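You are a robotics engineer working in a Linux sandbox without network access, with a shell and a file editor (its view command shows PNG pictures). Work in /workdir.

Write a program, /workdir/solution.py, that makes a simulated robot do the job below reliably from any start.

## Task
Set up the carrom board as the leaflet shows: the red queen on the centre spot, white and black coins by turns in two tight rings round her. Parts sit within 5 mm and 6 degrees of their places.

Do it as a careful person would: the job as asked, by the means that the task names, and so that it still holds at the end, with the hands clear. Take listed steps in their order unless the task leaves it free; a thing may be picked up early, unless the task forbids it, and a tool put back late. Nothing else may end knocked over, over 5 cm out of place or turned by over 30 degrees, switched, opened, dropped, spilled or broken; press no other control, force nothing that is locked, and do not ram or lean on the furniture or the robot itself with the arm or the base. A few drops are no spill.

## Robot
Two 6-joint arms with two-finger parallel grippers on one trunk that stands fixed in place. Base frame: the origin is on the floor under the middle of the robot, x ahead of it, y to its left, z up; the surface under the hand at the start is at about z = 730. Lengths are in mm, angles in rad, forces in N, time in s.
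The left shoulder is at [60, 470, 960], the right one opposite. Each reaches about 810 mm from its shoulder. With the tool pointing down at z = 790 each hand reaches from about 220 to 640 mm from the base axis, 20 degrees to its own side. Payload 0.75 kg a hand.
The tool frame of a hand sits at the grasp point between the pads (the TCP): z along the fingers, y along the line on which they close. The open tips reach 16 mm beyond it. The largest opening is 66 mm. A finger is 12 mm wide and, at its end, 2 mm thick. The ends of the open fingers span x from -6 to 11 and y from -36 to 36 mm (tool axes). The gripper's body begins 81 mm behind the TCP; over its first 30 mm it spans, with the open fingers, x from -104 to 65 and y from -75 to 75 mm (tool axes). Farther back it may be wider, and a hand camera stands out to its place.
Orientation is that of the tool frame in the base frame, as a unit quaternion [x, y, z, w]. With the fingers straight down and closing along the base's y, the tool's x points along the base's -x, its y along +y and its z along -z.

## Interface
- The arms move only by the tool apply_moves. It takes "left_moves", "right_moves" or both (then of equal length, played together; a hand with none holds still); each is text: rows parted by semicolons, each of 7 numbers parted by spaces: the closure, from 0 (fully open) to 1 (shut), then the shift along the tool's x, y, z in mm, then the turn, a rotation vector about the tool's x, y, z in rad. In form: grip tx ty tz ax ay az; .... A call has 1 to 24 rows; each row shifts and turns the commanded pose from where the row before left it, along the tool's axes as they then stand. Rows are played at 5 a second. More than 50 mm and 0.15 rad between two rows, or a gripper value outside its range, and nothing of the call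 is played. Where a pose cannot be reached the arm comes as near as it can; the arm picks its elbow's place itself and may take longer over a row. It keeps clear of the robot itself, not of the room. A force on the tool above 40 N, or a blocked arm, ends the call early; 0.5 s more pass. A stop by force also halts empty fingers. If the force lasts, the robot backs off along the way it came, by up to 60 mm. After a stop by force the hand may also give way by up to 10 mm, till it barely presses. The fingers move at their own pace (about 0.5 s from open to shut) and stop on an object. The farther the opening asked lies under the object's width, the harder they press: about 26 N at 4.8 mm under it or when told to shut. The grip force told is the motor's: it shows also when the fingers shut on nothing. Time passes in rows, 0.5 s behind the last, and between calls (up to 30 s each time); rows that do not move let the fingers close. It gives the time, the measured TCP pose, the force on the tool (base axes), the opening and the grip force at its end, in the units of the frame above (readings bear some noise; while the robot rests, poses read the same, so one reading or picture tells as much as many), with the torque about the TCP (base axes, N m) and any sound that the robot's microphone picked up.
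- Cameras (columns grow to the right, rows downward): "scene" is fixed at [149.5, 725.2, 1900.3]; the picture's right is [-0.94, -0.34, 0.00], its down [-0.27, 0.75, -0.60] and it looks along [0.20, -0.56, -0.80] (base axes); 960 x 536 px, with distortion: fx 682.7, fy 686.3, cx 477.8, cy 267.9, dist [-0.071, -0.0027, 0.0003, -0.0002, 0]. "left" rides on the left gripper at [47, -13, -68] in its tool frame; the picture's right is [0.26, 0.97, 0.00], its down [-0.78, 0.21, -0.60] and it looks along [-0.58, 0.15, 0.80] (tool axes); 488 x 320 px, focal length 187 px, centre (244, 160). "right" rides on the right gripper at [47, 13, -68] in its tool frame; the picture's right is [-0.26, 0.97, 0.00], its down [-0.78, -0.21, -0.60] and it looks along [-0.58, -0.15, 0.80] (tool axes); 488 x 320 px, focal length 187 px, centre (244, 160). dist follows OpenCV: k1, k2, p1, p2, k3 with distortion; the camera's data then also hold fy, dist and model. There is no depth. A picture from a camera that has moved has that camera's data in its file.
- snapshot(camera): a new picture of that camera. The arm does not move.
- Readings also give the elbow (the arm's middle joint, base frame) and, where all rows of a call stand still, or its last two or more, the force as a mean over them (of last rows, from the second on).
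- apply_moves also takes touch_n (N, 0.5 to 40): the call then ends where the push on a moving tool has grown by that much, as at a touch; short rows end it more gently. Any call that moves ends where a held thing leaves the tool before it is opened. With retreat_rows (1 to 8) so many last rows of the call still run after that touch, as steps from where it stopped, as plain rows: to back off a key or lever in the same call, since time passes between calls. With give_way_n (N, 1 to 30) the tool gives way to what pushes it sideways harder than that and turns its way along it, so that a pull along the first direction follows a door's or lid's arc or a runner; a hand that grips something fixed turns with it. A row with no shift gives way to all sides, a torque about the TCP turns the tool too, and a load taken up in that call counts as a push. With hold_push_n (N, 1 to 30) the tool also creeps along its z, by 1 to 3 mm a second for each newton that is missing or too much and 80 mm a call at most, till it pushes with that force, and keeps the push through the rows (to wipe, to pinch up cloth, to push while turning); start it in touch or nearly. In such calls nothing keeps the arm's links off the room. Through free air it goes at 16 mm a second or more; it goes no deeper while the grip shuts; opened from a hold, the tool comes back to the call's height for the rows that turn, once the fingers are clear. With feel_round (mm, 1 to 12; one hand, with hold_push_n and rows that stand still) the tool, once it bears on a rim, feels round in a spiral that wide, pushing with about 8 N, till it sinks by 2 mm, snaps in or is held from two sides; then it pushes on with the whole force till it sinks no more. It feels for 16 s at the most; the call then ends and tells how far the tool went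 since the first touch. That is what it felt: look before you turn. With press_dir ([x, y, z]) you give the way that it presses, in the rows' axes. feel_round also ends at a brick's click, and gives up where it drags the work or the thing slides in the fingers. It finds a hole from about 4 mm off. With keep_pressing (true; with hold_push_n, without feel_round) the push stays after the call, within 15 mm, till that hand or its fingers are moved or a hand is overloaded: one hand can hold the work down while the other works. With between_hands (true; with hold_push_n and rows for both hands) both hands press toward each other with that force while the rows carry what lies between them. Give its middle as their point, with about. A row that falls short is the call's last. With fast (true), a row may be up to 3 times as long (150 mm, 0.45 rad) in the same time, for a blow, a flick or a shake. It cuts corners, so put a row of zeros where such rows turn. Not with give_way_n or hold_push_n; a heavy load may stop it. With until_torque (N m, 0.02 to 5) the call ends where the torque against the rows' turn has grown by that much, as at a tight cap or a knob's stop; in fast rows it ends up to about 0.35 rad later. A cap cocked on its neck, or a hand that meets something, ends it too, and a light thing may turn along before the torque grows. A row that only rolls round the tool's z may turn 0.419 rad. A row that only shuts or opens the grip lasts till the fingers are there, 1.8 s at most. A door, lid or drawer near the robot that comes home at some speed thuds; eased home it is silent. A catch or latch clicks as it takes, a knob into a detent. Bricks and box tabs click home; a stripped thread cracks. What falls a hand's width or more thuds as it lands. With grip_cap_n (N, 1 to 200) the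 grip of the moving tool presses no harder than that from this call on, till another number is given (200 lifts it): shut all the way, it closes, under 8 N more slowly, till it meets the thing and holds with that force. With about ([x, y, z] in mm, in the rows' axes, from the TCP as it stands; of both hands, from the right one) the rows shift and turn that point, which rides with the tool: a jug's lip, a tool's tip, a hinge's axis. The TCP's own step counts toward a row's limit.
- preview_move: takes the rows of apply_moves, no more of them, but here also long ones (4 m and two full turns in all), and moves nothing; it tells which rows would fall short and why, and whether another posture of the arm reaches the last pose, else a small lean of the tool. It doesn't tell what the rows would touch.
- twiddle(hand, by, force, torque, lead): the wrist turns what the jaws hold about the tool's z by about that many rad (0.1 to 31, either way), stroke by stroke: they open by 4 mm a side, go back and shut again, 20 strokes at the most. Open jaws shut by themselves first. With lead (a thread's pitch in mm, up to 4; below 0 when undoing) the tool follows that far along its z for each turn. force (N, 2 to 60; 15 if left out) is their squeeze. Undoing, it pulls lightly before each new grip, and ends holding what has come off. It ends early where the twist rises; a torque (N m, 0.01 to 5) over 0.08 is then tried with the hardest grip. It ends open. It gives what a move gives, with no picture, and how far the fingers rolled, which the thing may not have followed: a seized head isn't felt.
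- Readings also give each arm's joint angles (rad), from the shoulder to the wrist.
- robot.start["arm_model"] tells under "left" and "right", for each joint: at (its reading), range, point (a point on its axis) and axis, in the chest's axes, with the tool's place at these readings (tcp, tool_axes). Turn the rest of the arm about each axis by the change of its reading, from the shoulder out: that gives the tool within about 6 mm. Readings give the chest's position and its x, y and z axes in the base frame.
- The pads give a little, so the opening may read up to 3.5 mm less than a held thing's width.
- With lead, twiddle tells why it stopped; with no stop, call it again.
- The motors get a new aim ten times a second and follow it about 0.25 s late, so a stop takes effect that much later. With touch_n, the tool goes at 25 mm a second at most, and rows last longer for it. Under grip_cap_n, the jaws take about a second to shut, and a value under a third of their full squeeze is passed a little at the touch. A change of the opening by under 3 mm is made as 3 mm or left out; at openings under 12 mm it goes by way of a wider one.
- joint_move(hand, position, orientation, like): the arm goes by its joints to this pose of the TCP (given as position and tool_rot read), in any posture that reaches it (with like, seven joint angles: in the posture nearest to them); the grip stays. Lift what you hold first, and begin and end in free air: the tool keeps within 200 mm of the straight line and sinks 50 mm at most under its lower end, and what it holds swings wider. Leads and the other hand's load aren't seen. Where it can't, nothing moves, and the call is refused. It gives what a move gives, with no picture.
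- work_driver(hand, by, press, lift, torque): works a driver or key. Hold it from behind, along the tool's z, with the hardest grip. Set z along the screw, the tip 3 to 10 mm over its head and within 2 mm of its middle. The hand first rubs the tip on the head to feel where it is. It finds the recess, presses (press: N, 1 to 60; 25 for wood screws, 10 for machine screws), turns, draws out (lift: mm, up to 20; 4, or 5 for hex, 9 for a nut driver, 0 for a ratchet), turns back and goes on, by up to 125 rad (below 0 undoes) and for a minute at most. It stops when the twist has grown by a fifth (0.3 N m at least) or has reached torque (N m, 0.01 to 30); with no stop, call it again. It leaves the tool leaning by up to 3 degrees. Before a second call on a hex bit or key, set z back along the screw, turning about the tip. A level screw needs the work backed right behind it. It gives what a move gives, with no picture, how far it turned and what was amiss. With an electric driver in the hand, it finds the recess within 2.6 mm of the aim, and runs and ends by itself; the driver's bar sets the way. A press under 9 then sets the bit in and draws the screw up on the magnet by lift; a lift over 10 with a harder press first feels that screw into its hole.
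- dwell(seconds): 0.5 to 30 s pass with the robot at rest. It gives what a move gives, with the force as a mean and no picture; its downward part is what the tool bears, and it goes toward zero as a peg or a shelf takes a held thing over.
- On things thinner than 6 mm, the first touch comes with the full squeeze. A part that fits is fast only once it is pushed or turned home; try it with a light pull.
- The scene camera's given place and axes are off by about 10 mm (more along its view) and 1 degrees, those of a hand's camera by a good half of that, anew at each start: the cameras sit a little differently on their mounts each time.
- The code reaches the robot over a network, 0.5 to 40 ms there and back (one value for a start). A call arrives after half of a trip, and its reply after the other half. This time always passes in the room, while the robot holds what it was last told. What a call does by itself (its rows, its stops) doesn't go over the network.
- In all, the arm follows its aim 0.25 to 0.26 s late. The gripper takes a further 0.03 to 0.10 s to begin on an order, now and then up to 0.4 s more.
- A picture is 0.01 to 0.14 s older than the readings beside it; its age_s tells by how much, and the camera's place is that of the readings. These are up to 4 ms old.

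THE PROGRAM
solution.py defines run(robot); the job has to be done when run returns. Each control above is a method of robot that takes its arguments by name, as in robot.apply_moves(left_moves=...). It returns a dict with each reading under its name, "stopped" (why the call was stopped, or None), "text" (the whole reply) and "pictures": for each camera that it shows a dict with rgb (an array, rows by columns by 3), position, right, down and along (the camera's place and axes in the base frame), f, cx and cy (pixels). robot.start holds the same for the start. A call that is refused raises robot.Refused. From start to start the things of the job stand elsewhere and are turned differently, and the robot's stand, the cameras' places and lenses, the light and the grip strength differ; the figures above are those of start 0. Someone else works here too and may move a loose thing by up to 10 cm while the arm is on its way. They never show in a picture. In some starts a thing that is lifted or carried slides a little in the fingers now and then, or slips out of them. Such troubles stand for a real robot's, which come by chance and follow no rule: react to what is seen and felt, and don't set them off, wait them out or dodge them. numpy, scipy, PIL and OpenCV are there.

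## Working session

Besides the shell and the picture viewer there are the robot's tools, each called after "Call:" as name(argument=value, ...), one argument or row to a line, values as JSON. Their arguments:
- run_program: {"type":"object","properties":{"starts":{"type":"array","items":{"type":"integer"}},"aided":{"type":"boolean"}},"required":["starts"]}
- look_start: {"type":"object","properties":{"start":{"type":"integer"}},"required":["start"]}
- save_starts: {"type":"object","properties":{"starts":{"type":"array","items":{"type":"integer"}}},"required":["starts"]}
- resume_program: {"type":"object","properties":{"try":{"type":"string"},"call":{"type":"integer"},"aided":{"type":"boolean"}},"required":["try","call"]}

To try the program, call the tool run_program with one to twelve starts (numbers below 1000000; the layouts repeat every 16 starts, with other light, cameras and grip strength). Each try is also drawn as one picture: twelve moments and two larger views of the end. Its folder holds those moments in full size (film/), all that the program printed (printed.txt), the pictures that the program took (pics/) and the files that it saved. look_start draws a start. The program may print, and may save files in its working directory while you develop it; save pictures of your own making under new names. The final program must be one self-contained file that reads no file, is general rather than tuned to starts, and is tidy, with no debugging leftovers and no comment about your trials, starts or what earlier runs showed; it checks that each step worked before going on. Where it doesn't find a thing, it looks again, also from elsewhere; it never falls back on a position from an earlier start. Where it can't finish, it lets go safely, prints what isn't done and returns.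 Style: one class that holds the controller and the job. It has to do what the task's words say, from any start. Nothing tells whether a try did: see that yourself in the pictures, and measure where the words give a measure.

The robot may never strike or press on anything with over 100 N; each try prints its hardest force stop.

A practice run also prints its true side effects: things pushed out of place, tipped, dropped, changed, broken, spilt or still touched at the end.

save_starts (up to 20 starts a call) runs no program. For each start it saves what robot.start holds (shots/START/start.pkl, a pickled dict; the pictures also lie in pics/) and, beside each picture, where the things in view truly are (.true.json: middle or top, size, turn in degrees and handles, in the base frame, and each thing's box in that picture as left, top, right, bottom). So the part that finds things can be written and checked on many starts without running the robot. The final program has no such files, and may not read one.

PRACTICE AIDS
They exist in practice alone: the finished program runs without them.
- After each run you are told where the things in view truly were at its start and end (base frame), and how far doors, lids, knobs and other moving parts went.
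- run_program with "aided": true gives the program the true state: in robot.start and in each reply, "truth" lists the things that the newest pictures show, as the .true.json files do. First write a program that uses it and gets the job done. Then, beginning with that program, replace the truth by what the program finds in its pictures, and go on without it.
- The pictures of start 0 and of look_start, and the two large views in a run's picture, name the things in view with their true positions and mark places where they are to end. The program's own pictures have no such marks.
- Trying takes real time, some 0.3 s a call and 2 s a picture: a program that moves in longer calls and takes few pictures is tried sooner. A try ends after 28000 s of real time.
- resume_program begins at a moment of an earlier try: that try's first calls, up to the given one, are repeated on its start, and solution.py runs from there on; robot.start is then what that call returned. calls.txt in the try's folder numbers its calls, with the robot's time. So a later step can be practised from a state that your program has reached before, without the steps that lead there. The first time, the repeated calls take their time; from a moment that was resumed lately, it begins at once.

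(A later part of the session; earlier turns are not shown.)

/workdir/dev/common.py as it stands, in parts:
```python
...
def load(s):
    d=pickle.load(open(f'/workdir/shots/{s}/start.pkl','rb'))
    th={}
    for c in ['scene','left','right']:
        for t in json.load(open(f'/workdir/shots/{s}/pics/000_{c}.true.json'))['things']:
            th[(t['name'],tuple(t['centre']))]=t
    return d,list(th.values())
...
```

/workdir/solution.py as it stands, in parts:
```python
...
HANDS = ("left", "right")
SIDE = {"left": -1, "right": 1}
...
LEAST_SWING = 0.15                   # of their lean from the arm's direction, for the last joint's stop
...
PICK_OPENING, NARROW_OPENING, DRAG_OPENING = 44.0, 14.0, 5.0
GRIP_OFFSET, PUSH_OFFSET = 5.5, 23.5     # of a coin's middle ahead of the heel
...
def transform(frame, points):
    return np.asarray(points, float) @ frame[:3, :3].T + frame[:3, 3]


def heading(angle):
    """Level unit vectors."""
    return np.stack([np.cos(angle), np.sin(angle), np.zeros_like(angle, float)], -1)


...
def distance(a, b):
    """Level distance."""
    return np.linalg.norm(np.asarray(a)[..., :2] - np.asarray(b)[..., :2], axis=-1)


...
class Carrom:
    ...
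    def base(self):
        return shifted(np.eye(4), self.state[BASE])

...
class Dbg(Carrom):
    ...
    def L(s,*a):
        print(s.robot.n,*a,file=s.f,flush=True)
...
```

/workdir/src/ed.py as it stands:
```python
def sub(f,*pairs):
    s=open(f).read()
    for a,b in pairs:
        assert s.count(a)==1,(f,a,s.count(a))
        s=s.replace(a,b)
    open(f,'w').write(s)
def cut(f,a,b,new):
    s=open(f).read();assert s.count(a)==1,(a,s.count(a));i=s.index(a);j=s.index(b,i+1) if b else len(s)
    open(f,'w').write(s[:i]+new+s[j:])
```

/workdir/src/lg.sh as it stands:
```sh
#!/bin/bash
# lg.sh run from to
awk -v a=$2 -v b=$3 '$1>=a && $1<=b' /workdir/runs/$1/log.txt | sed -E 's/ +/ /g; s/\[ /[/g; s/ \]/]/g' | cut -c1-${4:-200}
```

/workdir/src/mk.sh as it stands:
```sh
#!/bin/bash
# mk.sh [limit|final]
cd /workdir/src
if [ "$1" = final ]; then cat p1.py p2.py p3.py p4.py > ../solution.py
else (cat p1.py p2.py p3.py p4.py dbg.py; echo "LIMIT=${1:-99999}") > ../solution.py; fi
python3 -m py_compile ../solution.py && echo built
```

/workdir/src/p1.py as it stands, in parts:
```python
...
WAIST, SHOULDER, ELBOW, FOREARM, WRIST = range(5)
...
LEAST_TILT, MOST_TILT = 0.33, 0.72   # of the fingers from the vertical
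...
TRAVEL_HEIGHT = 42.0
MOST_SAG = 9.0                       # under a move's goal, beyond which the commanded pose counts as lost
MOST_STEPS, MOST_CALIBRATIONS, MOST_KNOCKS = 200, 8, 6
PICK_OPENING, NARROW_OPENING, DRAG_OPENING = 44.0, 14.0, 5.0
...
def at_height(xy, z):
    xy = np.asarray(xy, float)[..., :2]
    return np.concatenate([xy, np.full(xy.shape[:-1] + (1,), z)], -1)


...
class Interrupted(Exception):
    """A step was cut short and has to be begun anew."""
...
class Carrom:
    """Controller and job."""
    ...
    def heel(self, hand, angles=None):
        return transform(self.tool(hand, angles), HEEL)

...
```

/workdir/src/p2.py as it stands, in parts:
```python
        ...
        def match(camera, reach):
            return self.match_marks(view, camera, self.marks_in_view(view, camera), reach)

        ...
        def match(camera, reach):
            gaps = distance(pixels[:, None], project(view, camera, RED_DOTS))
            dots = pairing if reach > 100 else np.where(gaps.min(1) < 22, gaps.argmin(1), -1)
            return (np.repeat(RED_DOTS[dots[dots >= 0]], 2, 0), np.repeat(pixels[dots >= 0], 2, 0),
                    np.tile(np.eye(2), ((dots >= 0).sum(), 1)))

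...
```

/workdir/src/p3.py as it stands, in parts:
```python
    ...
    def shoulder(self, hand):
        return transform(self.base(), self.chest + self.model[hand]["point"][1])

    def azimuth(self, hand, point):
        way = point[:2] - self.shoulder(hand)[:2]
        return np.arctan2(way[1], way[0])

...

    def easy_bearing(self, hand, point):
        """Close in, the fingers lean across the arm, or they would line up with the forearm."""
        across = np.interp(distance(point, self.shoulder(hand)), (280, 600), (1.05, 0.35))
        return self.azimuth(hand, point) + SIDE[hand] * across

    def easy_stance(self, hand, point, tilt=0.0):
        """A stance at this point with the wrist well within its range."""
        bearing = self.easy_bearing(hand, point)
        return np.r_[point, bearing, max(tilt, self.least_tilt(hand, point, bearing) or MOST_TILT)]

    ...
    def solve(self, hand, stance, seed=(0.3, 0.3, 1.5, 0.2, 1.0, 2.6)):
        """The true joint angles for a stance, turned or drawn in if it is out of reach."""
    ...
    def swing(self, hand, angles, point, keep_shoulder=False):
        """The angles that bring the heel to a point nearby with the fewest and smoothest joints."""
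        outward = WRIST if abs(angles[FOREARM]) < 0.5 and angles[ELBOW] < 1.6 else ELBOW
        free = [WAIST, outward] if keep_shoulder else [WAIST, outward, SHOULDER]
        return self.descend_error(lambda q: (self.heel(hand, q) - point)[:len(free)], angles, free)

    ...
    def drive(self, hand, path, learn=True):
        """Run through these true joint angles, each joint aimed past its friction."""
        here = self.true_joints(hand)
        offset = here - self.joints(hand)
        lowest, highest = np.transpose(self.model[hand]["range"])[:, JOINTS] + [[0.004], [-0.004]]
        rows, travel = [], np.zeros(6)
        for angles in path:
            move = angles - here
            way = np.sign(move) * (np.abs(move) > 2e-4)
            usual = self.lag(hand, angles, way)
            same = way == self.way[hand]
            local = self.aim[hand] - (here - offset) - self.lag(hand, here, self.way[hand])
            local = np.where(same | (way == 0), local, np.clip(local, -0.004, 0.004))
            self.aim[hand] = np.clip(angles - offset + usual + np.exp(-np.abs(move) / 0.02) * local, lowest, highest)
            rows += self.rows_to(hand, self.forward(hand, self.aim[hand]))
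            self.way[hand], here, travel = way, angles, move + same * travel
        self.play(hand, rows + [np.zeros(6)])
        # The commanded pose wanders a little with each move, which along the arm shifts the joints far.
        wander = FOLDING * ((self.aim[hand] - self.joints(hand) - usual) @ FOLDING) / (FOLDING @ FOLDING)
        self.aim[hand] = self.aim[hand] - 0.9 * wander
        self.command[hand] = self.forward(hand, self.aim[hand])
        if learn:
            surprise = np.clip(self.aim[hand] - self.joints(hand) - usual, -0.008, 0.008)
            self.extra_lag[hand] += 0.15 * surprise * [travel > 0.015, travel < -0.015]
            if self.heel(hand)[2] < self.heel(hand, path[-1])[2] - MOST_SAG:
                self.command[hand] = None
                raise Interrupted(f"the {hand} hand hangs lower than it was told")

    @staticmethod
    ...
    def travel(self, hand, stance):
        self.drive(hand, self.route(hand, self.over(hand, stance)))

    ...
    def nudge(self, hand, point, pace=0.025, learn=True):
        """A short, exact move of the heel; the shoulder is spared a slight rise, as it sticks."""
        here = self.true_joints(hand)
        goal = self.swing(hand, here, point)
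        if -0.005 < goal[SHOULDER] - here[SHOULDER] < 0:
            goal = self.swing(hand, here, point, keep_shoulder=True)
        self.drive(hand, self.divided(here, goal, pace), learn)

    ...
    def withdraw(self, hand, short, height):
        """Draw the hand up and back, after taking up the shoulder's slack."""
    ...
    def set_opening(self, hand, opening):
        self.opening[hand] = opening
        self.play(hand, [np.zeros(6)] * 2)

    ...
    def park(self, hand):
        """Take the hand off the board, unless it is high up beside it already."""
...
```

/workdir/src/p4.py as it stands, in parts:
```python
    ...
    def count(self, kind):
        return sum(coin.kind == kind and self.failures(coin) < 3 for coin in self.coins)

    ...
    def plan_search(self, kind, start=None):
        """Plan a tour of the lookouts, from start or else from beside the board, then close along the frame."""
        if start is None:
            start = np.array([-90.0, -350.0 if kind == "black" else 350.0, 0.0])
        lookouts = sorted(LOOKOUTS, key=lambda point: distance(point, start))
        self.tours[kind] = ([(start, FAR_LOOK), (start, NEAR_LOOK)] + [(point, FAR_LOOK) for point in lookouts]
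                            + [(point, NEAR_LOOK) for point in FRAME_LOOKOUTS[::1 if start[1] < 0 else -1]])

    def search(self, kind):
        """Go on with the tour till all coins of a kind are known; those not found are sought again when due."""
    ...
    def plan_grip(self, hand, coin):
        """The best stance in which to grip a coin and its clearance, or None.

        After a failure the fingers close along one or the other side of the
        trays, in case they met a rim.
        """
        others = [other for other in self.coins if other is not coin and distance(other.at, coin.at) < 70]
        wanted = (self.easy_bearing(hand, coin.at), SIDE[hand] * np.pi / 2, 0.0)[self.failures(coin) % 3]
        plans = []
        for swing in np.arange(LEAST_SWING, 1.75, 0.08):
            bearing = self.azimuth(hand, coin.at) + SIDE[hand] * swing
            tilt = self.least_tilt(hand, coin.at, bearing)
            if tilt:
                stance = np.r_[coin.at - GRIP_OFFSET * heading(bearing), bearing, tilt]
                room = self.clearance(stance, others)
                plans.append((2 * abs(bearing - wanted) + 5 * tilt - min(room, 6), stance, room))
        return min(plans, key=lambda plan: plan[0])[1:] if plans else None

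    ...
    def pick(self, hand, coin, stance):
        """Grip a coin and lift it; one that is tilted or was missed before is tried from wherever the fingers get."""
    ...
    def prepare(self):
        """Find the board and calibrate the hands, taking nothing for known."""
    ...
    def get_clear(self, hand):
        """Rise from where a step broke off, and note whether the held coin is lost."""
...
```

```bash
cd /workdir/src && cp p3.py old/p3_049.py && cp p4.py old/p4_049.py && python3 - <<'E'
from ed import sub
sub('p3.py',('''    def easy_bearing(self, hand, point):
        """Close in, the fingers lean across the arm, or they would line up with the forearm."""
        across = np.interp(distance(point, self.shoulder(hand)), (280, 600), (1.05, 0.35))
        return self.azimuth(hand, point) + SIDE[hand] * across
''','''    def bearing(self, hand, point, swing):
        """The bearing so far across the arm; outside the shoulder less, or the hand's body may meet a wall."""
        outside = SIDE[hand] * (self.shoulder(hand)[1] - point[1])
        most = np.interp(outside, (0, 20, 70, 130), (np.pi, 1.6, 0.75, LEAST_SWING))
        return SIDE[hand] * min(SIDE[hand] * self.azimuth(hand, point) + swing, most)

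    def easy_bearing(self, hand, point):
        """Close in, the fingers lean across the arm, or they would line up with the forearm."""
        return self.bearing(hand, point, np.interp(distance(point, self.shoulder(hand)), (280, 600), (1.05, 0.35)))
'''))
sub('p4.py',('''            bearing = self.azimuth(hand, coin.at) + SIDE[hand] * swing
''','''            bearing = self.bearing(hand, coin.at, swing)
'''))
E
cat > x_far.py <<'E'

class Exp(Dbg):
    def set_up(s):
        s.prepare()
        for k in ('black','white','red'):
            if s.count(k)<s.stock[k]: s.search(k)
        C=sorted([c for c in s.coins if c.kind=='black'],key=lambda c:c.at[1])[:5];C.sort(key=lambda c:c.at[0])
        hand='right'
        for c,dy in zip(C[::2],(-72,-75,-72)):
            try:
                p=c.at[:2]+(12,dy)
                s.pick(hand,c,s.plan_grip(hand,c)[0])
                st=s.easy_stance(hand,np.array([*p,12.0]));st[:3]-=GRIP_OFFSET*heading(st[3])
                s.travel(hand,st);s.nudge(hand,st[:3]-(0,0,18),learn=False);s.set_opening(hand,PICK_OPENING);s.held[hand]=None
                s.withdraw(hand,0,40);print(transform(np.linalg.inv(s.base()),st[:3]),np.degrees(st[3]))
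            except Interrupted as e: print(e);s.get_clear(hand)
        for h in HANDS: s.park(h)
        s.coins=[]
        s.L('DROPPED');print('dropped at call',s.robot.n)
        for k in s.stock: s.plan_search(k)
        s.tried=[]
        super().set_up()
Dbg=Exp
E
./mk.sh 2500 && cat x_far.py >> ../solution.py && python3 -m py_compile ../solution.py
```

```text
built
```

Call:
run_program(
  starts=[272,274,265,269],
)

```text
start 272: the program ran to its end; ended at 1809 s after 1516 calls; force stops 0; side effects: none; picture: runs/050_start272/film.png
truly, at the start (base frame, mm): carrom board middle [539.0, -110.0, 744.0], turned -90.0 degrees; red queen middle [526.0, 281.0, 740.0], turned -3.0 degrees; white carrom coin middle [322.0, 228.0, 740.0], turned -3.0 degrees; white carrom coin middle [372.0, 230.0, 740.0], turned -3.0 degrees; white carrom coin middle [425.0, 226.0, 740.0], turned -3.0 degrees; white carrom coin middle [472.0, 226.0, 740.0], turned -3.0 degrees; white carrom coin middle [526.0, 220.0, 740.0], turned -3.0 degrees; white carrom coin middle [326.0, 289.0, 740.0], turned -3.0 degrees; white carrom coin middle [378.0, 287.0, 740.0], turned -3.0 degrees; white carrom coin middle [426.0, 283.0, 740.0], turned -3.0 degrees; white carrom coin middle [477.0, 283.0, 740.0], turned -3.0 degrees; black carrom coin middle [331.0, -532.0, 740.0], turned 6.0 degrees; black carrom coin middle [384.0, -524.0, 740.0], turned 6.0 degrees; black carrom coin middle [434.0, -518.0, 740.0], turned 6.0 degrees; black carrom coin middle [482.0, -511.0, 740.0], turned 6.0 degrees; black carrom coin middle [531.0, -507.0, 740.0], turned 6.0 degrees
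truly, at the end (base frame, mm): carrom board middle [540.0, -110.0, 744.0], turned -90.0 degrees; red queen middle [539.0, -110.0, 748.0], turned -43.0 degrees; white carrom coin middle [573.0, -165.0, 748.0], turned -7.0 degrees; white carrom coin middle [479.0, -110.0, 748.0], turned -9.0 degrees; white carrom coin middle [525.0, -83.0, 748.0], turned -23.0 degrees; white carrom coin middle [509.0, -55.0, 748.0], turned -50.0 degrees; white carrom coin middle [571.0, -56.0, 748.0], turned -43.0 degrees; white carrom coin middle [509.0, -162.0, 748.0], turned -10.0 degrees; white carrom coin middle [525.0, -137.0, 748.0], turned -25.0 degrees; white carrom coin middle [572.0, -109.0, 748.0], turned -40.0 degrees; white carrom coin middle [603.0, -108.0, 748.0], turned -37.0 degrees; black carrom coin middle [539.0, -163.0, 748.0], turned 29.0 degrees; black carrom coin middle [509.0, -109.0, 748.0], turned 20.0 degrees; black carrom coin middle [558.0, -138.0, 748.0], turned 11.0 degrees; black carrom coin middle [586.0, -83.0, 748.0], turned 25.0 degrees; black carrom coin middle [495.0, -135.0, 748.0], turned 24.0 degrees
ning anew: a black coin is no longer where it was seen.
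Beginning anew: a black coin is no longer where it was seen.
Beginning anew: the right hand hangs lower than it was told.
Beginning anew: the right hand hangs lower than it was told.
Beginning anew: the right hand hangs lower than it was told.
Beginning anew: the right hand hangs lower than it was told.
Beginning anew: the right hand hangs lower than it was told.
Beginning anew: the right hand hangs lower than it was told.
Beginning anew: the right hand hangs lower than it was told.
Beginning anew: the right hand hangs lower than it was told.
Beginning anew: the right hand hangs lower than it was told.
Beginning anew: the right hand hangs lower than it was told.
Beginning anew: the right hand hangs lower than it was told.
Beginning anew: the right hand hangs lower than it was told.
Beginning anew: the right hand hangs lower than it was told.
Beginning anew: the right hand hangs lower than it was told.
Beginning anew: the right hand hangs lower than it was told.
Beginning anew: the right hand hangs lower than it was told.
Beginning anew: the right hand hangs lower than it was told.
Beginning anew: the right hand hangs lower than it was told.
Beginning anew: the right hand hangs lower than it was told.
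Beginning anew: the right hand hangs lower than it was told.
Beginning anew: the right hand hangs lower than it was told.
Beginning anew: the right hand hangs lower than it was told.
Beginning anew: the right hand hangs lower than it was told.
Beginning anew: the right hand hangs lower than it was told.
Beginning anew: the right hand hangs lower than it was told.
Beginning anew: the right hand hangs lower than it was told.
Beginning anew: the right hand hangs lower than it was told.
Beginning anew: the right hand hangs lower than it was told.
Beginning anew: the right hand hangs lower than it was told.
Beginning anew: the right hand hangs lower than it was told.
Beginning anew: the right hand hangs lower than it was told.
Beginning anew: the right hand hangs lower than it was told.
Beginning anew: the fingers missed a black coin.
Beginning anew: a black coin is no longer where it was seen.
The board is set up; no coin is more than 3.4 mm off.
calls 1516 real 1088 err w0.5 b0.6 b0.6 b0.8 w2.5 w1.5 w1.7 w0.8 r1.0 b3.1 b1.9 b0.7 b3.4 w0.5 w0.5 w3.0 b1.9 b0.5 w1.2 | search52 search54 search93 search105 recover155 recover213 search218 recover522 recover532 recover544 search549 recover556 drag562 recover564 65

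start 274: the program ran to its end; ended at 984 s after 739 calls; force stops 0; side effects: none; picture: runs/050_start274/film.png
truly, at the start (base frame, mm): carrom board middle [538.0, -147.0, 744.0], turned -90.0 degrees; red queen middle [546.0, 232.0, 740.0], turned -2.0 degrees; white carrom coin middle [344.0, 175.0, 740.0], turned -2.0 degrees; white carrom coin middle [394.0, 178.0, 740.0], turned -2.0 degrees; white carrom coin middle [447.0, 175.0, 740.0], turned -2.0 degrees; white carrom coin middle [494.0, 175.0, 740.0], turned -2.0 degrees; white carrom coin middle [547.0, 171.0, 740.0], turned -2.0 degrees; white carrom coin middle [346.0, 237.0, 740.0], turned -2.0 degrees; white carrom coin middle [398.0, 235.0, 740.0], turned -2.0 degrees; white carrom coin middle [446.0, 232.0, 740.0], turned -2.0 degrees; white carrom coin middle [498.0, 233.0, 740.0], turned -2.0 degrees; black carrom coin middle [328.0, -538.0, 740.0], turned 1.0 degrees; black carrom coin middle [383.0, -535.0, 740.0], turned 1.0 degrees; black carrom coin middle [433.0, -534.0, 740.0], turned 1.0 degrees; black carrom coin middle [481.0, -531.0, 740.0], turned 1.0 degrees; black carrom coin middle [530.0, -532.0, 740.0], turned 1.0 degrees
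truly, at the end (base frame, mm): carrom board middle [539.0, -147.0, 744.0], turned -90.0 degrees; red queen middle [538.0, -147.0, 748.0], turned -43.0 degrees; white carrom coin middle [570.0, -199.0, 748.0], turned -6.0 degrees; white carrom coin middle [478.0, -146.0, 748.0], turned -15.0 degrees; white carrom coin middle [570.0, -146.0, 748.0], turned -23.0 degrees; white carrom coin middle [508.0, -93.0, 748.0], turned -43.0 degrees; white carrom coin middle [569.0, -93.0, 748.0], turned -42.0 degrees; white carrom coin middle [508.0, -201.0, 748.0], turned -10.0 degrees; white carrom coin middle [523.0, -174.0, 748.0], turned -16.0 degrees; white carrom coin middle [524.0, -120.0, 748.0], turned -38.0 degrees; white carrom coin middle [600.0, -146.0, 748.0], turned -39.0 degrees; black carrom coin middle [539.0, -199.0, 748.0], turned 30.0 degrees; black carrom coin middle [493.0, -174.0, 748.0], turned 11.0 degrees; black carrom coin middle [554.0, -119.0, 748.0], turned 23.0 degrees; black carrom coin middle [586.0, -119.0, 748.0], turned 30.0 degrees; black carrom coin middle [554.0, -174.0, 748.0], turned 32.0 degrees
[ 338.7 -610.   755.5] 8.594366926962348
[ 445.2 -607.9  755.5] 8.594366926962348
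[ 544.7 -602.1  755.5] 8.594366926962348
dropped at call 97
Beginning anew: a black coin is no longer where it was seen.
The board is set up; no coin is more than 1.3 mm off.
calls 739 real 519 err w1.1 b0.8 b1.2 b1.0 w1.0 w0.5 w0.8 w0.8 r1.0 b0.7 b0.2 b1.3 b0.5 w0.7 w1.3 w1.1 b0.6 b1.1 w0.5 | search52 search54 search97 search107 recover636 5

start 265: the program ran to its end; ended at 1281 s after 987 calls; force stops 0; side effects: none; picture: runs/050_start265/film.png
truly, at the start (base frame, mm): carrom board middle [638.0, -97.0, 744.0], turned -90.0 degrees; red queen middle [665.0, 313.0, 740.0], turned -12.0 degrees; white carrom coin middle [455.0, 295.0, 740.0], turned -12.0 degrees; white carrom coin middle [505.0, 288.0, 740.0], turned -12.0 degrees; white carrom coin middle [556.0, 275.0, 740.0], turned -12.0 degrees; white carrom coin middle [603.0, 267.0, 740.0], turned -12.0 degrees; white carrom coin middle [654.0, 253.0, 740.0], turned -12.0 degrees; white carrom coin middle [469.0, 355.0, 740.0], turned -12.0 degrees; white carrom coin middle [519.0, 343.0, 740.0], turned -12.0 degrees; white carrom coin middle [566.0, 332.0, 740.0], turned -12.0 degrees; white carrom coin middle [617.0, 324.0, 740.0], turned -12.0 degrees; black carrom coin middle [452.0, -516.0, 740.0], turned 8.0 degrees; black carrom coin middle [506.0, -506.0, 740.0], turned 8.0 degrees; black carrom coin middle [555.0, -498.0, 740.0], turned 8.0 degrees; black carrom coin middle [602.0, -489.0, 740.0], turned 8.0 degrees; black carrom coin middle [652.0, -484.0, 740.0], turned 8.0 degrees
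truly, at the end (base frame, mm): carrom board middle [640.0, -95.0, 744.0], turned -90.0 degrees; red queen middle [642.0, -96.0, 748.0], turned -51.0 degrees; white carrom coin middle [611.0, -150.0, 748.0], turned -20.0 degrees; white carrom coin middle [578.0, -97.0, 748.0], turned -22.0 degrees; white carrom coin middle [626.0, -68.0, 748.0], turned -37.0 degrees; white carrom coin middle [612.0, -42.0, 748.0], turned -42.0 degrees; white carrom coin middle [672.0, -43.0, 748.0], turned -61.0 degrees; white carrom coin middle [673.0, -148.0, 748.0], turned -24.0 degrees; white carrom coin middle [625.0, -122.0, 748.0], turned -38.0 degrees; white carrom coin middle [672.0, -95.0, 748.0], turned -60.0 degrees; white carrom coin middle [703.0, -96.0, 748.0], turned -64.0 degrees; black carrom coin middle [642.0, -150.0, 748.0], turned 26.0 degrees; black carrom coin middle [594.0, -69.0, 748.0], turned 37.0 degrees; black carrom coin middle [657.0, -69.0, 748.0], turned 26.0 degrees; black carrom coin middle [687.0, -69.0, 748.0], turned 16.0 degrees; black carrom coin middle [595.0, -122.0, 748.0], turned 33.0 degrees
[ 454.2 -592.9  756.8] 13.3233305119243
[ 558.5 -578.9  756.8] 18.700385110709846
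[ 655.8 -560.8  756.8] 11.555040587615943
dropped at call 104
Beginning anew: the fingers missed a black coin.
Beginning anew: a black coin is no longer where it was seen.
Beginning anew: a black coin is no longer where it was seen.
The board is set up; no coin is more than 2.2 mm off.
calls 987 real 736 err w0.5 b0.5 b1.8 b1.0 w1.3 w2.2 w1.3 w1.2 r1.7 b1.0 b0.5 b2.1 b1.2 w0.5 w0.9 w1.9 b1.0 b2.2 w1.3 | search52 search58 search104 search114 recover605 recover766 recover808 drag813 search832 9

start 269: the program ran to its end; ended at 974 s after 744 calls; force stops 0; side effects: none; picture: runs/050_start269/film.png
truly, at the start (base frame, mm): carrom board middle [538.0, -97.0, 744.0], turned -90.0 degrees; red queen middle [542.0, 298.0, 740.0], turned -9.0 degrees; white carrom coin middle [333.0, 267.0, 740.0], turned -9.0 degrees; white carrom coin middle [384.0, 263.0, 740.0], turned -9.0 degrees; white carrom coin middle [436.0, 254.0, 740.0], turned -9.0 degrees; white carrom coin middle [483.0, 249.0, 740.0], turned -9.0 degrees; white carrom coin middle [535.0, 238.0, 740.0], turned -9.0 degrees; white carrom coin middle [344.0, 327.0, 740.0], turned -9.0 degrees; white carrom coin middle [395.0, 319.0, 740.0], turned -9.0 degrees; white carrom coin middle [442.0, 311.0, 740.0], turned -9.0 degrees; white carrom coin middle [493.0, 306.0, 740.0], turned -9.0 degrees; black carrom coin middle [357.0, -496.0, 740.0], turned 5.0 degrees; black carrom coin middle [411.0, -489.0, 740.0], turned 5.0 degrees; black carrom coin middle [460.0, -485.0, 740.0], turned 5.0 degrees; black carrom coin middle [558.0, -476.0, 740.0], turned 5.0 degrees; black carrom coin middle [355.0, -438.0, 740.0], turned 5.0 degrees
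truly, at the end (base frame, mm): carrom board middle [538.0, -97.0, 744.0], turned -90.0 degrees; red queen middle [538.0, -97.0, 748.0], turned -46.0 degrees; white carrom coin middle [507.0, -151.0, 748.0], turned -15.0 degrees; white carrom coin middle [477.0, -96.0, 748.0], turned -24.0 degrees; white carrom coin middle [522.0, -70.0, 748.0], turned -35.0 degrees; white carrom coin middle [508.0, -44.0, 748.0], turned -41.0 degrees; white carrom coin middle [569.0, -42.0, 748.0], turned -45.0 degrees; white carrom coin middle [569.0, -150.0, 748.0], turned -22.0 degrees; white carrom coin middle [523.0, -123.0, 748.0], turned -24.0 degrees; white carrom coin middle [570.0, -96.0, 748.0], turned -41.0 degrees; white carrom coin middle [601.0, -97.0, 748.0], turned -44.0 degrees; black carrom coin middle [492.0, -123.0, 748.0], turned 10.0 degrees; black carrom coin middle [507.0, -97.0, 748.0], turned 16.0 degrees; black carrom coin middle [585.0, -122.0, 748.0], turned 23.0 degrees; black carrom coin middle [538.0, -44.0, 748.0], turned 24.0 degrees; black carrom coin middle [586.0, -69.0, 748.0], turned 31.0 degrees
[ 356.1 -576.6  755. ] 24.819242980709664
[ 463.4 -569.1  755. ] 29.862448706395533
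[ 562.6 -558.   755. ] 21.60033562328245
dropped at call 99
The board is set up; no coin is more than 1.7 mm off.
calls 744 real 512 err w1.7 b1.3 b0.8 b0.3 w1.5 w0.4 w0.9 w0.8 r0.2 b0.9 b0.5 b0.9 b0.4 w0.6 w1.0 w0.8 b0.9 b0.4 w1.2 | search52 search54 search99 search115 4
```

```bash
cd /workdir/src && head -12 /workdir/runs/050_start272/printed.txt | cut -c1-150; grep -c . /workdir/runs/050_start272/printed.txt; sort /workdir/runs/050_start272/printed.txt | uniq -c | sort -rn | head -5 | cut -c1-120; ./lg.sh 050_start272 515 575 170 | grep -v "STATE\|seen w"
```

```text
[ 326.9 -610.6  755.5] 8.594366926962348
[ 432.5 -600.   755.5] 8.634981398296167
[ 531.7 -587.   755.5] 16.404909456550026
dropped at call 93
Beginning anew: a black coin is no longer where it was seen.
Beginning anew: a black coin is no longer where it was seen.
Beginning anew: a black coin is no longer where it was seen.
Beginning anew: a black coin is no longer where it was seen.
Beginning anew: a black coin is no longer where it was seen.
Beginning anew: a black coin is no longer where it was seen.
Beginning anew: a black coin is no longer where it was seen.
Beginning anew: the right hand hangs lower than it was told.
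47
     32 Beginning anew: the right hand hangs lower than it was told.
      8 Beginning anew: a black coin is no longer where it was seen.
      1 dropped at call 93
      1 calls 1516 real 1088 err w0.5 b0.6 b0.6 b0.8 w2.5 w1.5 w1.7 w0.8 r1.0 b3.1 b1.9 b0.7 b3.4 w0.5 w0.5 w3.0 b1.9 b0
      1 [ 531.7 -587.   755.5] 16.404909456550026
515 drive r 3 goal [-43.3 -21.6 0.] err [0.1 0.3 -0.8] dq [5 6 0 0 -14 0] lag [2 -8 -6 -2 3 -6]
516 look 1 heel [-43.5 -21.2 -0.7] [59.7 19.2] corr [-0.3 0. 0.]
516 coin [-30.6 0.6 0.2] rel [25.3 -0.1 0.9] sup 0.78
517 drive r 8 goal [-56.1 -42.8 29.3] err [0.6 0.8 0.] dq [-33 -71 0 0 181 0] lag [-3 -49 -6 -5 13 3]
518 drive r 5 goal [-13.2 -21.2 90.] err [-0.4 -1.7 -1.] dq [-3 -12 -194 -49 109 41] lag [-4 -8 -16 3 9 -5]
519 look 1 heel [-14.2 -22. 89.2] [59.8 18.6] corr [-0.6 0.9 0.2]
519 PICK right black [-201.7 -491.9 -14.4] [0.2 18.9] t 675.1 349
521 drive r 40 goal [-217.2 -491.9 15.6] err [0.7 1.7 7.8] dq [-1198 -484 1290 1262 -698 -1460] lag [13 26 1 181 -34 -172]
522 look 0 heel [-216.4 -490.2 23.4] [-0.4 22.3] corr [0. 0. 0.]
522 RECOVER
523 drive r 8 goal [-216.4 -490.2 42.] err [5.7 -4.5 10.1] dq [0 -88 34 0 0 0] lag [13 -1 1 194 -29 -184]
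524 drive r 9 goal [-241.2 -470. 110.] err [-2.6 1.2 8.] dq [-37 -243 -89 -806 459 532] lag [21 1 -19 -4 -34 15]
525 look 0 heel [-243.7 -468.8 118.] [18. 19.3] corr [0. 0. 0.]
525 seen b-203.2,-492.9,-15(0.7)
527 drive r 25 goal [-13.2 -21.3 90.] err [-8.3 5.6 11.7] dq [1264 905 -1219 -249 154 738] lag [-7 16 -16 -16 -10 0]
528 look 1 heel [-21.6 -15.7 101.7] [60.3 19.5] corr [-0.1 0. 0.]
528 PICK right black [-0.4 -470.7 -14.9] [17.1 18.9] t 696.5 359
529 drive r 20 goal [-15.2 -475.3 15.1] err [-2.5 8.4 3.7] dq [-926 -91 528 212 -413 -404] lag [-5 5 -5 -29 -19 18]
530 look 0 heel [-17.8 -466.9 18.9] [16.7 20.6] corr [0. 0. 0.]
530 coin [-0.2 -471.1 -16.6] rel [15.6 -9.1 -35.5] sup 0.70
531 drive r 4 goal [-10.3 -474.1 -5.6] err [2.7 1.9 3.5] dq [-9 87 -64 0 0 0] lag [-12 5 -18 -21 -14 13]
532 look 0 heel [-7.6 -472.2 -2.1] [16.6 19.7] corr [0. 0. 0.]
532 RECOVER
533 drive r 8 goal [-7.6 -472.2 42.] err [0.6 -1.3 6.1] dq [0 -125 58 0 0 0] lag [-6 -29 -2 -19 -17 13]
534 drive r 5 goal [-31.6 -470. 110.] err [-0.1 4.8 5.3] dq [-7 -154 -21 -142 246 144] lag [2 -29 -19 -28 -12 23]
535 look 0 heel [-31.6 -465.2 115.3] [18.1 19.4] corr [0. 0. 0.]
535 seen b-0.9,-471.4,-14(0.7) b-97.0,-485.0,-17(0.7)
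536 drive r 16 goal [-13.2 -21.2 90.] err [-4. 6.1 10.7] dq [917 360 -528 -124 119 282] lag [-5 15 -14 -14 -8 0]
537 look 1 heel [-17.5 -14.8 100.3] [60.5 19.5] corr [-0.3 0.3 -0.4]
537 PICK right black [-97. -485. -17.3] [8.9 18.9] t 711.7 366
539 drive r 24 goal [-112.3 -487.4 12.7] err [-0.8 6.5 3.] dq [-1033 -285 933 491 -613 -662] lag [-4 9 -5 -19 -23 10]
540 look 0 heel [-113.1 -481. 15.7] [8.2 21.2] corr [0. 0. 0.]
540 coin [-95.4 -484.3 -17.3] rel [17. -5.8 -33.] sup 0.72
541 drive r 4 goal [-105.8 -485.9 -6.3] err [1.1 1. 3.2] dq [-4 90 -59 0 0 0] lag [-8 9 -20 -38 -17 32]
542 look 0 heel [-104.7 -484.9 -3.] [8.4 20.2] corr [0. 0. 0.]
542 coin [-95.7 -484. -17.7] rel [9. -0.4 -14.7] sup 0.70
543 drive r 3 goal [-101.8 -485. -18.7] err [3.6 -2.3 7.5] dq [3 58 -34 0 0 0] lag [-1 20 -16 -40 -17 35]
544 look 0 heel [-98.3 -487.2 -11.2] [8.5 20.] corr [0. 0. 0.]
544 RECOVER
545 drive r 8 goal [-98.3 -487.2 42.] err [1. -0.7 3.8] dq [0 -180 79 0 0 0] lag [-4 -24 -3 -14 -19 9]
546 drive r 6 goal [-123. -470. 110.] err [-1.5 3.8 3.8] dq [1 -192 -54 -335 360 228] lag [3 -21 -20 -24 -16 20]
547 look 0 heel [-124.5 -466.2 113.8] [17.9 19.3] corr [0. 0. 0.]
547 seen b-96.4,-484.4,-15(0.7)
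548 drive r 18 goal [-13.2 -21.3 90.] err [-2.9 4.1 8.1] dq [1016 592 -875 -189 201 448] lag [-3 14 -15 -19 -2 10]
549 look 1 heel [-15.8 -17.6 98.2] [60.5 19.7] corr [0.3 -0.5 0.1]
549 SEARCH black 8 41 [(array([-203.2, -492.9, -15.4]), 110.0)]
551 drive r 25 goal [-227.9 -470. 110.] err [1. 4.4 3.] dq [-1215 -827 1188 231 -216 -683] lag [-8 13 -19 -18 -14 12]
552 look 0 heel [-226.8 -465.6 113.] [18. 19.4] corr [0. 0. 0.]
552 seen b-203.0,-493.0,-15(0.7)
552 PICK right black [-203. -493. -15.1] [-0.1 18.9] t 736.7 378
553 drive r 21 goal [-218.5 -493. 14.9] err [-0.7 8.2 6.7] dq [4 370 105 1023 -504 -778] lag [3 37 -4 265 -50 -261]
554 look 0 heel [-219.2 -484.7 21.6] [-0.2 21.5] corr [0. 0. 0.]
554 coin [-203.6 -491.8 -18.2] rel [15.6 -7. -39.8] sup 0.72
555 drive r 6 goal [-214.1 -491.8 -7.2] err [6. -4.6 9.3] dq [-10 145 -78 0 0 0] lag [-2 35 -20 213 -42 -210]
556 look 0 heel [-208.1 -496.4 2.1] [-0.9 20.3] corr [0. 0. 0.]
556 RECOVER
557 drive r 8 goal [-208.1 -496.4 42.] err [2.8 -4. 10.3] dq [0 -180 73 0 0 0] lag [9 10 -5 248 -48 -243]
558 drive r 9 goal [-232.8 -470. 110.] err [-1.8 3.8 9.5] dq [-1 -240 -82 -775 437 518] lag [18 11 -23 -24 -52 26]
559 look 0 heel [-234.6 -466.2 119.5] [18.2 19.7] corr [0. 0. 0.]
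559 seen b-203.4,-494.6,-6(0.3)
561 drive r 24 goal [-13.2 -21.3 90.] err [-10.5 9.9 16.6] dq [1240 885 -1195 -259 149 721] lag [-19 34 -15 -22 -13 -1]
562 look 1 heel [-24.1 -11. 106.4] [60.9 20.2] corr [-0.4 0.4 -0.2]
562 DRAG black [-0.9 -471.4 -14.2] [-29.9 -463.7 -14.2]
563 drive r 20 goal [-19.6 -477. 15.8] err [-1.6 14.1 3.2] dq [-942 -83 521 199 -385 -382] lag [-16 16 -24 -39 -30 25]
564 look 0 heel [-21.3 -462.9 19.] [16.6 19.8] corr [0. 0. 0.]
564 RECOVER
565 drive r 8 goal [-21.3 -462.9 42.] err [0.8 0.4 6.] dq [0 -67 29 0 0 0] lag [-19 -20 -7 -45 -29 21]
566 drive r 5 goal [-44.5 -470. 110.] err [1.7 9.1 6.5] dq [-26 -162 -7 -138 208 105] lag [-14 -19 -20 -39 -22 19]
567 look 0 heel [-42.8 -460.9 116.5] [18.1 19.6] corr [0. 0. 0.]
567 seen b-1.0,-470.9,-16(0.8) b-97.0,-484.8,-18(0.7)
568 drive r 16 goal [-13.2 -21.2 90.] err [-6.8 11.8 17.3] dq [920 395 -578 -137 131 295] lag [-18 36 -12 -24 -22 0]
569 look 1 heel [-19.8 -9.8 107.2] [60.7 19.9] corr [0.1 -0.4 -0.1]
569 seen b-47.4,28.2,-0(0.9) w31.9,1.0,0(0.9) w-14.9,27.4,0(0.9) b-30.9,0.3,0(0.9) w62.2,0.2,0(0.9) w-31.0,54.9,0(0.9) b-0.6,53.2,-0(0.9) b46.7,26.9,-0(0.8) b16.2,26.3,0(
569 SEARCH black 8 41 [(array([-203.6, -491.8, -18.2]), 110.0)]
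571 drive r 25 goal [-228.3 -470. 110.] err [-2.4 7. 4.9] dq [-1230 -820 1205 231 -237 -699] lag [-6 31 -23 -14 -43 1]
572 look 0 heel [-230.8 -463. 114.9] [17.8 19.1] corr [0. 0. 0.]
572 seen b-203.7,-492.1,-15(0.6)
573 drive r 4 goal [-228.3 -470. 55.] err [-4. 10.1 4.7] dq [-1 209 63 200 -261 -247] lag [-12 34 -12 -3 -51 -9]
574 look 0 heel [-232.3 -459.9 59.7] [18.1 19.2] corr [0. 0. 0.]
574 seen 
575 drive r 4 goal [-203. -469.9 110.] err [-3.1 7.7 4.5] dq [55 -97 -143 -213 163 295] lag [-10 0 -21 -12 -36 -2]
```

```bash
cd /workdir/src && grep "drive r" /workdir/runs/050_start272/log.txt | awk '$1>575 && $1<1250' | sed -E 's/ +/ /g; s/\[ /[/g; s/ \]/]/g' | grep "goal \[-13.2\|goal \[-70" | awk 'NR%3==0' | cut -c1-150 | head -40; n=$(grep -n "RECOVER" /workdir/runs/050_start272/log.txt | sed -n 20p | cut -d: -f2 | cut -d' ' -f1); ./lg.sh 050_start272 $n $((n+14)) 150 | grep -v "STATE\|seen"
```

```text
642 drive r 14 goal [-70. -260. 90.] err [-4.8 4.5 1.1] dq [-939 -351 503 143 -43 -445] lag [-14 28 -17 -40 -26 22]
745 drive r 4 goal [-70.5 -152.7 110.] err [0.4 7.2 8.6] dq [-88 263 -329 -102 -4 332] lag [-25 41 -14 -36 -30 15]
872 drive r 3 goal [-13.2 -21.3 90.] err [1.1 -0.9 -8.5] dq [73 155 -227 -56 39 159] lag [0 -1 -26 2 13 -2]
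959 drive r 2 goal [-13.2 -21.2 90.] err [8.4 1. 1.3] dq [67 33 3 4 -41 6] lag [0 -4 -16 5 -8 -4]
1043 drive r 2 goal [-13.2 -21.2 90.] err [5. -1.4 -8.9] dq [85 -29 126 24 -89 -60] lag [1 -50 0 0 -3 1]
1089 drive r 9 goal [-70. -260. 90.] err [2. -5.4 -3.8] dq [-464 -404 679 226 -153 -599] lag [0 -36 -5 1 9 3]
1172 drive r 4 goal [-13.2 -21.2 90.] err [-0.6 -0. -1.3] dq [15 -59 -100 -33 176 66] lag [2 -43 -26 2 4 1]
1236 drive r 4 goal [-13.2 -21.2 90.] err [-0.3 0.9 -0.3] dq [15 -61 -98 -25 175 68] lag [-1 -44 -24 4 11 -5]
840 RECOVER
842 RECOVER
844 RECOVER
846 drive r 3 goal [-97. -332.2 110.] err [0.4 -7.7 -8.3] dq [-192 -129 94 16 50 -99] lag [0 -28 -6 4 2 1]
847 look 0 heel [-96.5 -339.9 101.7] [51.6 17.6] corr [0. 0. 0.]
848 RECOVER
850 RECOVER
852 RECOVER
854 RECOVER
```

```bash
cd /workdir/src && cat > t56.py <<'E'
import re,glob,numpy as np
E=[]
for f in glob.glob('/workdir/runs/0[34]*/log.txt'):
    run=f.split('/')[-2]
    if run[:3] not in ('036','037','038','039','042','043','044','045','048'): continue
    L=open(f).read().split('\n')
    for i,l in enumerate(L):
        m=re.match(r'(\d+)\s+drive (\w) (\d+) goal \[(.*?)\] err \[(.*?)\] dq \[(.*?)\] lag \[(.*?)\]',l)
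        if m:
            g,e,lag=[np.array(m[k].split(),float) for k in (4,5,7)]
            if g[2]>8: E.append((run,int(m[1]),m[2],g,e,lag))
e=np.array([x[4] for x in E]);n=np.linalg.norm(e,axis=1)
print(len(E),'norm pct',np.percentile(n,[50,90,99,99.9]).round(1),'z',np.percentile(e[:,2],[0.1,1,50,99,99.9]).round(1))
for t in (9,11,13,15): print(t,(n>t).sum(),(e[:,2]>t).sum(),(e[:,2]<-t).sum())
for i in np.argsort(-n)[:22]: print(*E[i])
E
python3 t56.py; cat > t57.py <<'E'
import pickle
exec(open('p1.py').read()+open('p2.py').read()+open('p3.py').read()+open('p4.py').read())
st=pickle.load(open('/workdir/shots/0/start.pkl','rb'))
c=Carrom(SimpleNamespace(start=st));sh=c.shoulder('right')
print('dist  '+' '.join('%5.2f'%s for s in (0.15,0.3,0.45,0.6,0.75,0.9,1.05)))
for d in (250,280,310,340,370,400,430,460,500):
    p=at_height(sh+(d,0,0),-8)
    print(d,'  ',' '.join('%5.2f'%c.solve('right',np.r_[p,s,LEAST_TILT],c.solve('right',np.r_[p,1.0,LEAST_TILT]))[WRIST] for s in (0.15,0.3,0.45,0.6,0.75,0.9,1.05)))
E
python3 t57.py
```

```text
14010 norm pct [2.  3.8 6.  8.2] z [-6.7 -4.6 -0.2  3.3  4.9]
9 5 0 0
11 0 0 0
13 0 0 0
15 0 0 0
042_start255 100 l [ -3.2 218.8  26. ] [-6.2  4.2 -7.1] [  1. -11.  -9.   3. -11.   0.]
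042_start262 97 l [ -3.3 213.   26. ] [-6.3  4.2 -7. ] [  0. -12. -10.   5.  -6.  -5.]
039_start248 260 l [-110.  350.   90.] [-1.4 -4.1  9. ] [-27. -25.   6.  59.  -5. -57.]
038_start239 110 l [  6.6 247.2  26. ] [-5.7  3.7 -6.7] [  0. -15.  -6.   2.  -1.  -2.]
042_start252 91 l [ -3.2 216.1  26. ] [-4.6  4.4 -6.5] [  2. -10.  -6.   3.  -5.  -4.]
048_start254 97 l [ -2.9 220.4  26. ] [-4.6  4.  -6.5] [  1. -12.  -6.   0.  -2.   6.]
048_start254 179 r [  -3.4 -218.3   26. ] [-7.2 -3.4 -3.9] [  8.  -7.  -8. -16.  -7.  22.]
042_start255 179 r [  -3.3 -214.4   26. ] [-6.3 -3.1 -5.3] [  3.  -9.  -7.   7. -10.  -4.]
038_start242 209 r [  65.4 -238.8   26. ] [-5.2 -0.4 -6.8] [  1. -11.  -4.   5.  -5.  -6.]
039_start248 257 l [-147.9  123.4   41.3] [-6.6 -4.6  2.9] [-19. -47.  -8.  49.   2. -28.]
042_start253 128 l [ -2.1 409.9  19.2] [-5.7  3.7 -4.9] [  6. -11.  -5.   2.  -1.   3.]
038_start239 525 l [-140.9  106.3   34.7] [-3.   3.4 -7. ] [ -4. -55.  -9.   7.   0.  -5.]
042_start254 120 l [-14.2 356.7  17.5] [-5.4  3.  -5.5] [  4. -12.  -6.  -2.  -7.  -1.]
042_start251 100 l [ -2.7 218.2  26. ] [-3.7  3.3 -6.6] [  0. -12.  -6.   6.  -7.  -7.]
039_start249 1104 l [  1.2 270.6  42. ] [ 1.8 -0.6  8. ] [ -3. -46. -10.   6.   3. -11.]
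038_start241 138 l [ 66.6 232.8  26. ] [-4.7  1.8 -6.5] [ -1. -14.  -6.   2.  -3.  -1.]
042_start253 97 l [ -3. 216.  26.] [-4.6  4.1 -5.4] [ 1. -9. -7.  5. -6.  0.]
044_start281 621 r [-138.4   79.1   10. ] [-5.2  4.9  3.8] [ -4.   7. -14.  -6.  -6.  -4.]
042_start254 99 l [ -2.9 215.9  26. ] [-5.   3.6 -5.2] [  2. -10.  -6.  -8.  -3.   2.]
038_start213 117 l [-224.8   92.    26. ] [-3.8  6.3 -3.1] [  3.  -7.  -6.   1. -13.   1.]
038_start242 181 r [   5.9 -243.4   26. ] [-6.2  1.1 -4.9] [ 0. -9. -5.  1. -7.  0.]
036_start232 527 l [-140.2  105.3   36.6] [-0.5  2.  -7.7] [ -6. -55.  -9.   7.  -1.  -8.]
dist   0.15  0.30  0.45  0.60  0.75  0.90  1.05
250     0.15  0.17  0.19  0.23  0.27  0.32  0.37
280     0.09  0.13  0.18  0.23  0.29  0.34  0.40
310     0.06  0.12  0.18  0.25  0.31  0.37  0.43
340     0.09  0.15  0.21  0.28  0.34  0.41  0.47
370     0.15  0.19  0.25  0.31  0.38  0.45  0.51
400     0.21  0.25  0.30  0.36  0.43  0.50  0.56
430     0.27  0.31  0.36  0.42  0.48  0.55  0.62
460     0.34  0.37  0.42  0.47  0.54  0.61  0.68
500     0.43  0.46  0.51  0.56  0.63  0.69  0.77
```

```bash
cd /workdir/src && python3 - <<'E'
from ed import sub
sub('p1.py',('''MOST_SAG = 9.0                       # under a move's goal, beyond which the commanded pose counts as lost
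''','''MOST_MISS = 9.0                      # of a free move's goal, beyond which the commanded pose counts as lost
'''))
sub('p3.py',('''            if self.heel(hand)[2] < self.heel(hand, path[-1])[2] - MOST_SAG:
                self.command[hand] = None
                raise Interrupted(f"the {hand} hand hangs lower than it was told")
''','''            if np.abs(self.heel(hand) - self.heel(hand, path[-1])).max() > MOST_MISS:
                self.command[hand], self.extra_lag[hand] = None, np.zeros((2, 6))
                raise Interrupted(f"the {hand} hand is not where it was told to go")
'''),('''        """The bearing so far across the arm; outside the shoulder less, or the hand's body may meet a wall."""
        outside = SIDE[hand] * (self.shoulder(hand)[1] - point[1])
        most = np.interp(outside, (0, 20, 70, 130), (np.pi, 1.6, 0.75, LEAST_SWING))
        return SIDE[hand] * min(SIDE[hand] * self.azimuth(hand, point) + swing, most)

    def easy_bearing(self, hand, point):
        """Close in, the fingers lean across the arm, or they would line up with the forearm."""
''','''        """The bearing that leans the fingers across the arm by about this swing.

        Close in they lean more, or they would line up with the forearm;
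        outside the shoulder less, or the hand's body might meet a wall.
        """
        shoulder = self.shoulder(hand)
        least = np.interp(distance(point, shoulder), (330, 440), (0.62, LEAST_SWING))
        most = np.interp(SIDE[hand] * (shoulder[1] - point[1]), (0, 20, 70, 130), (np.pi, 1.6, 0.75, LEAST_SWING))
        return SIDE[hand] * min(SIDE[hand] * self.azimuth(hand, point) + max(swing, least), most)

    def easy_bearing(self, hand, point):
'''))
E
./mk.sh 2500 && cat x_far.py >> ../solution.py && python3 -m py_compile ../solution.py
```

```text
built
```

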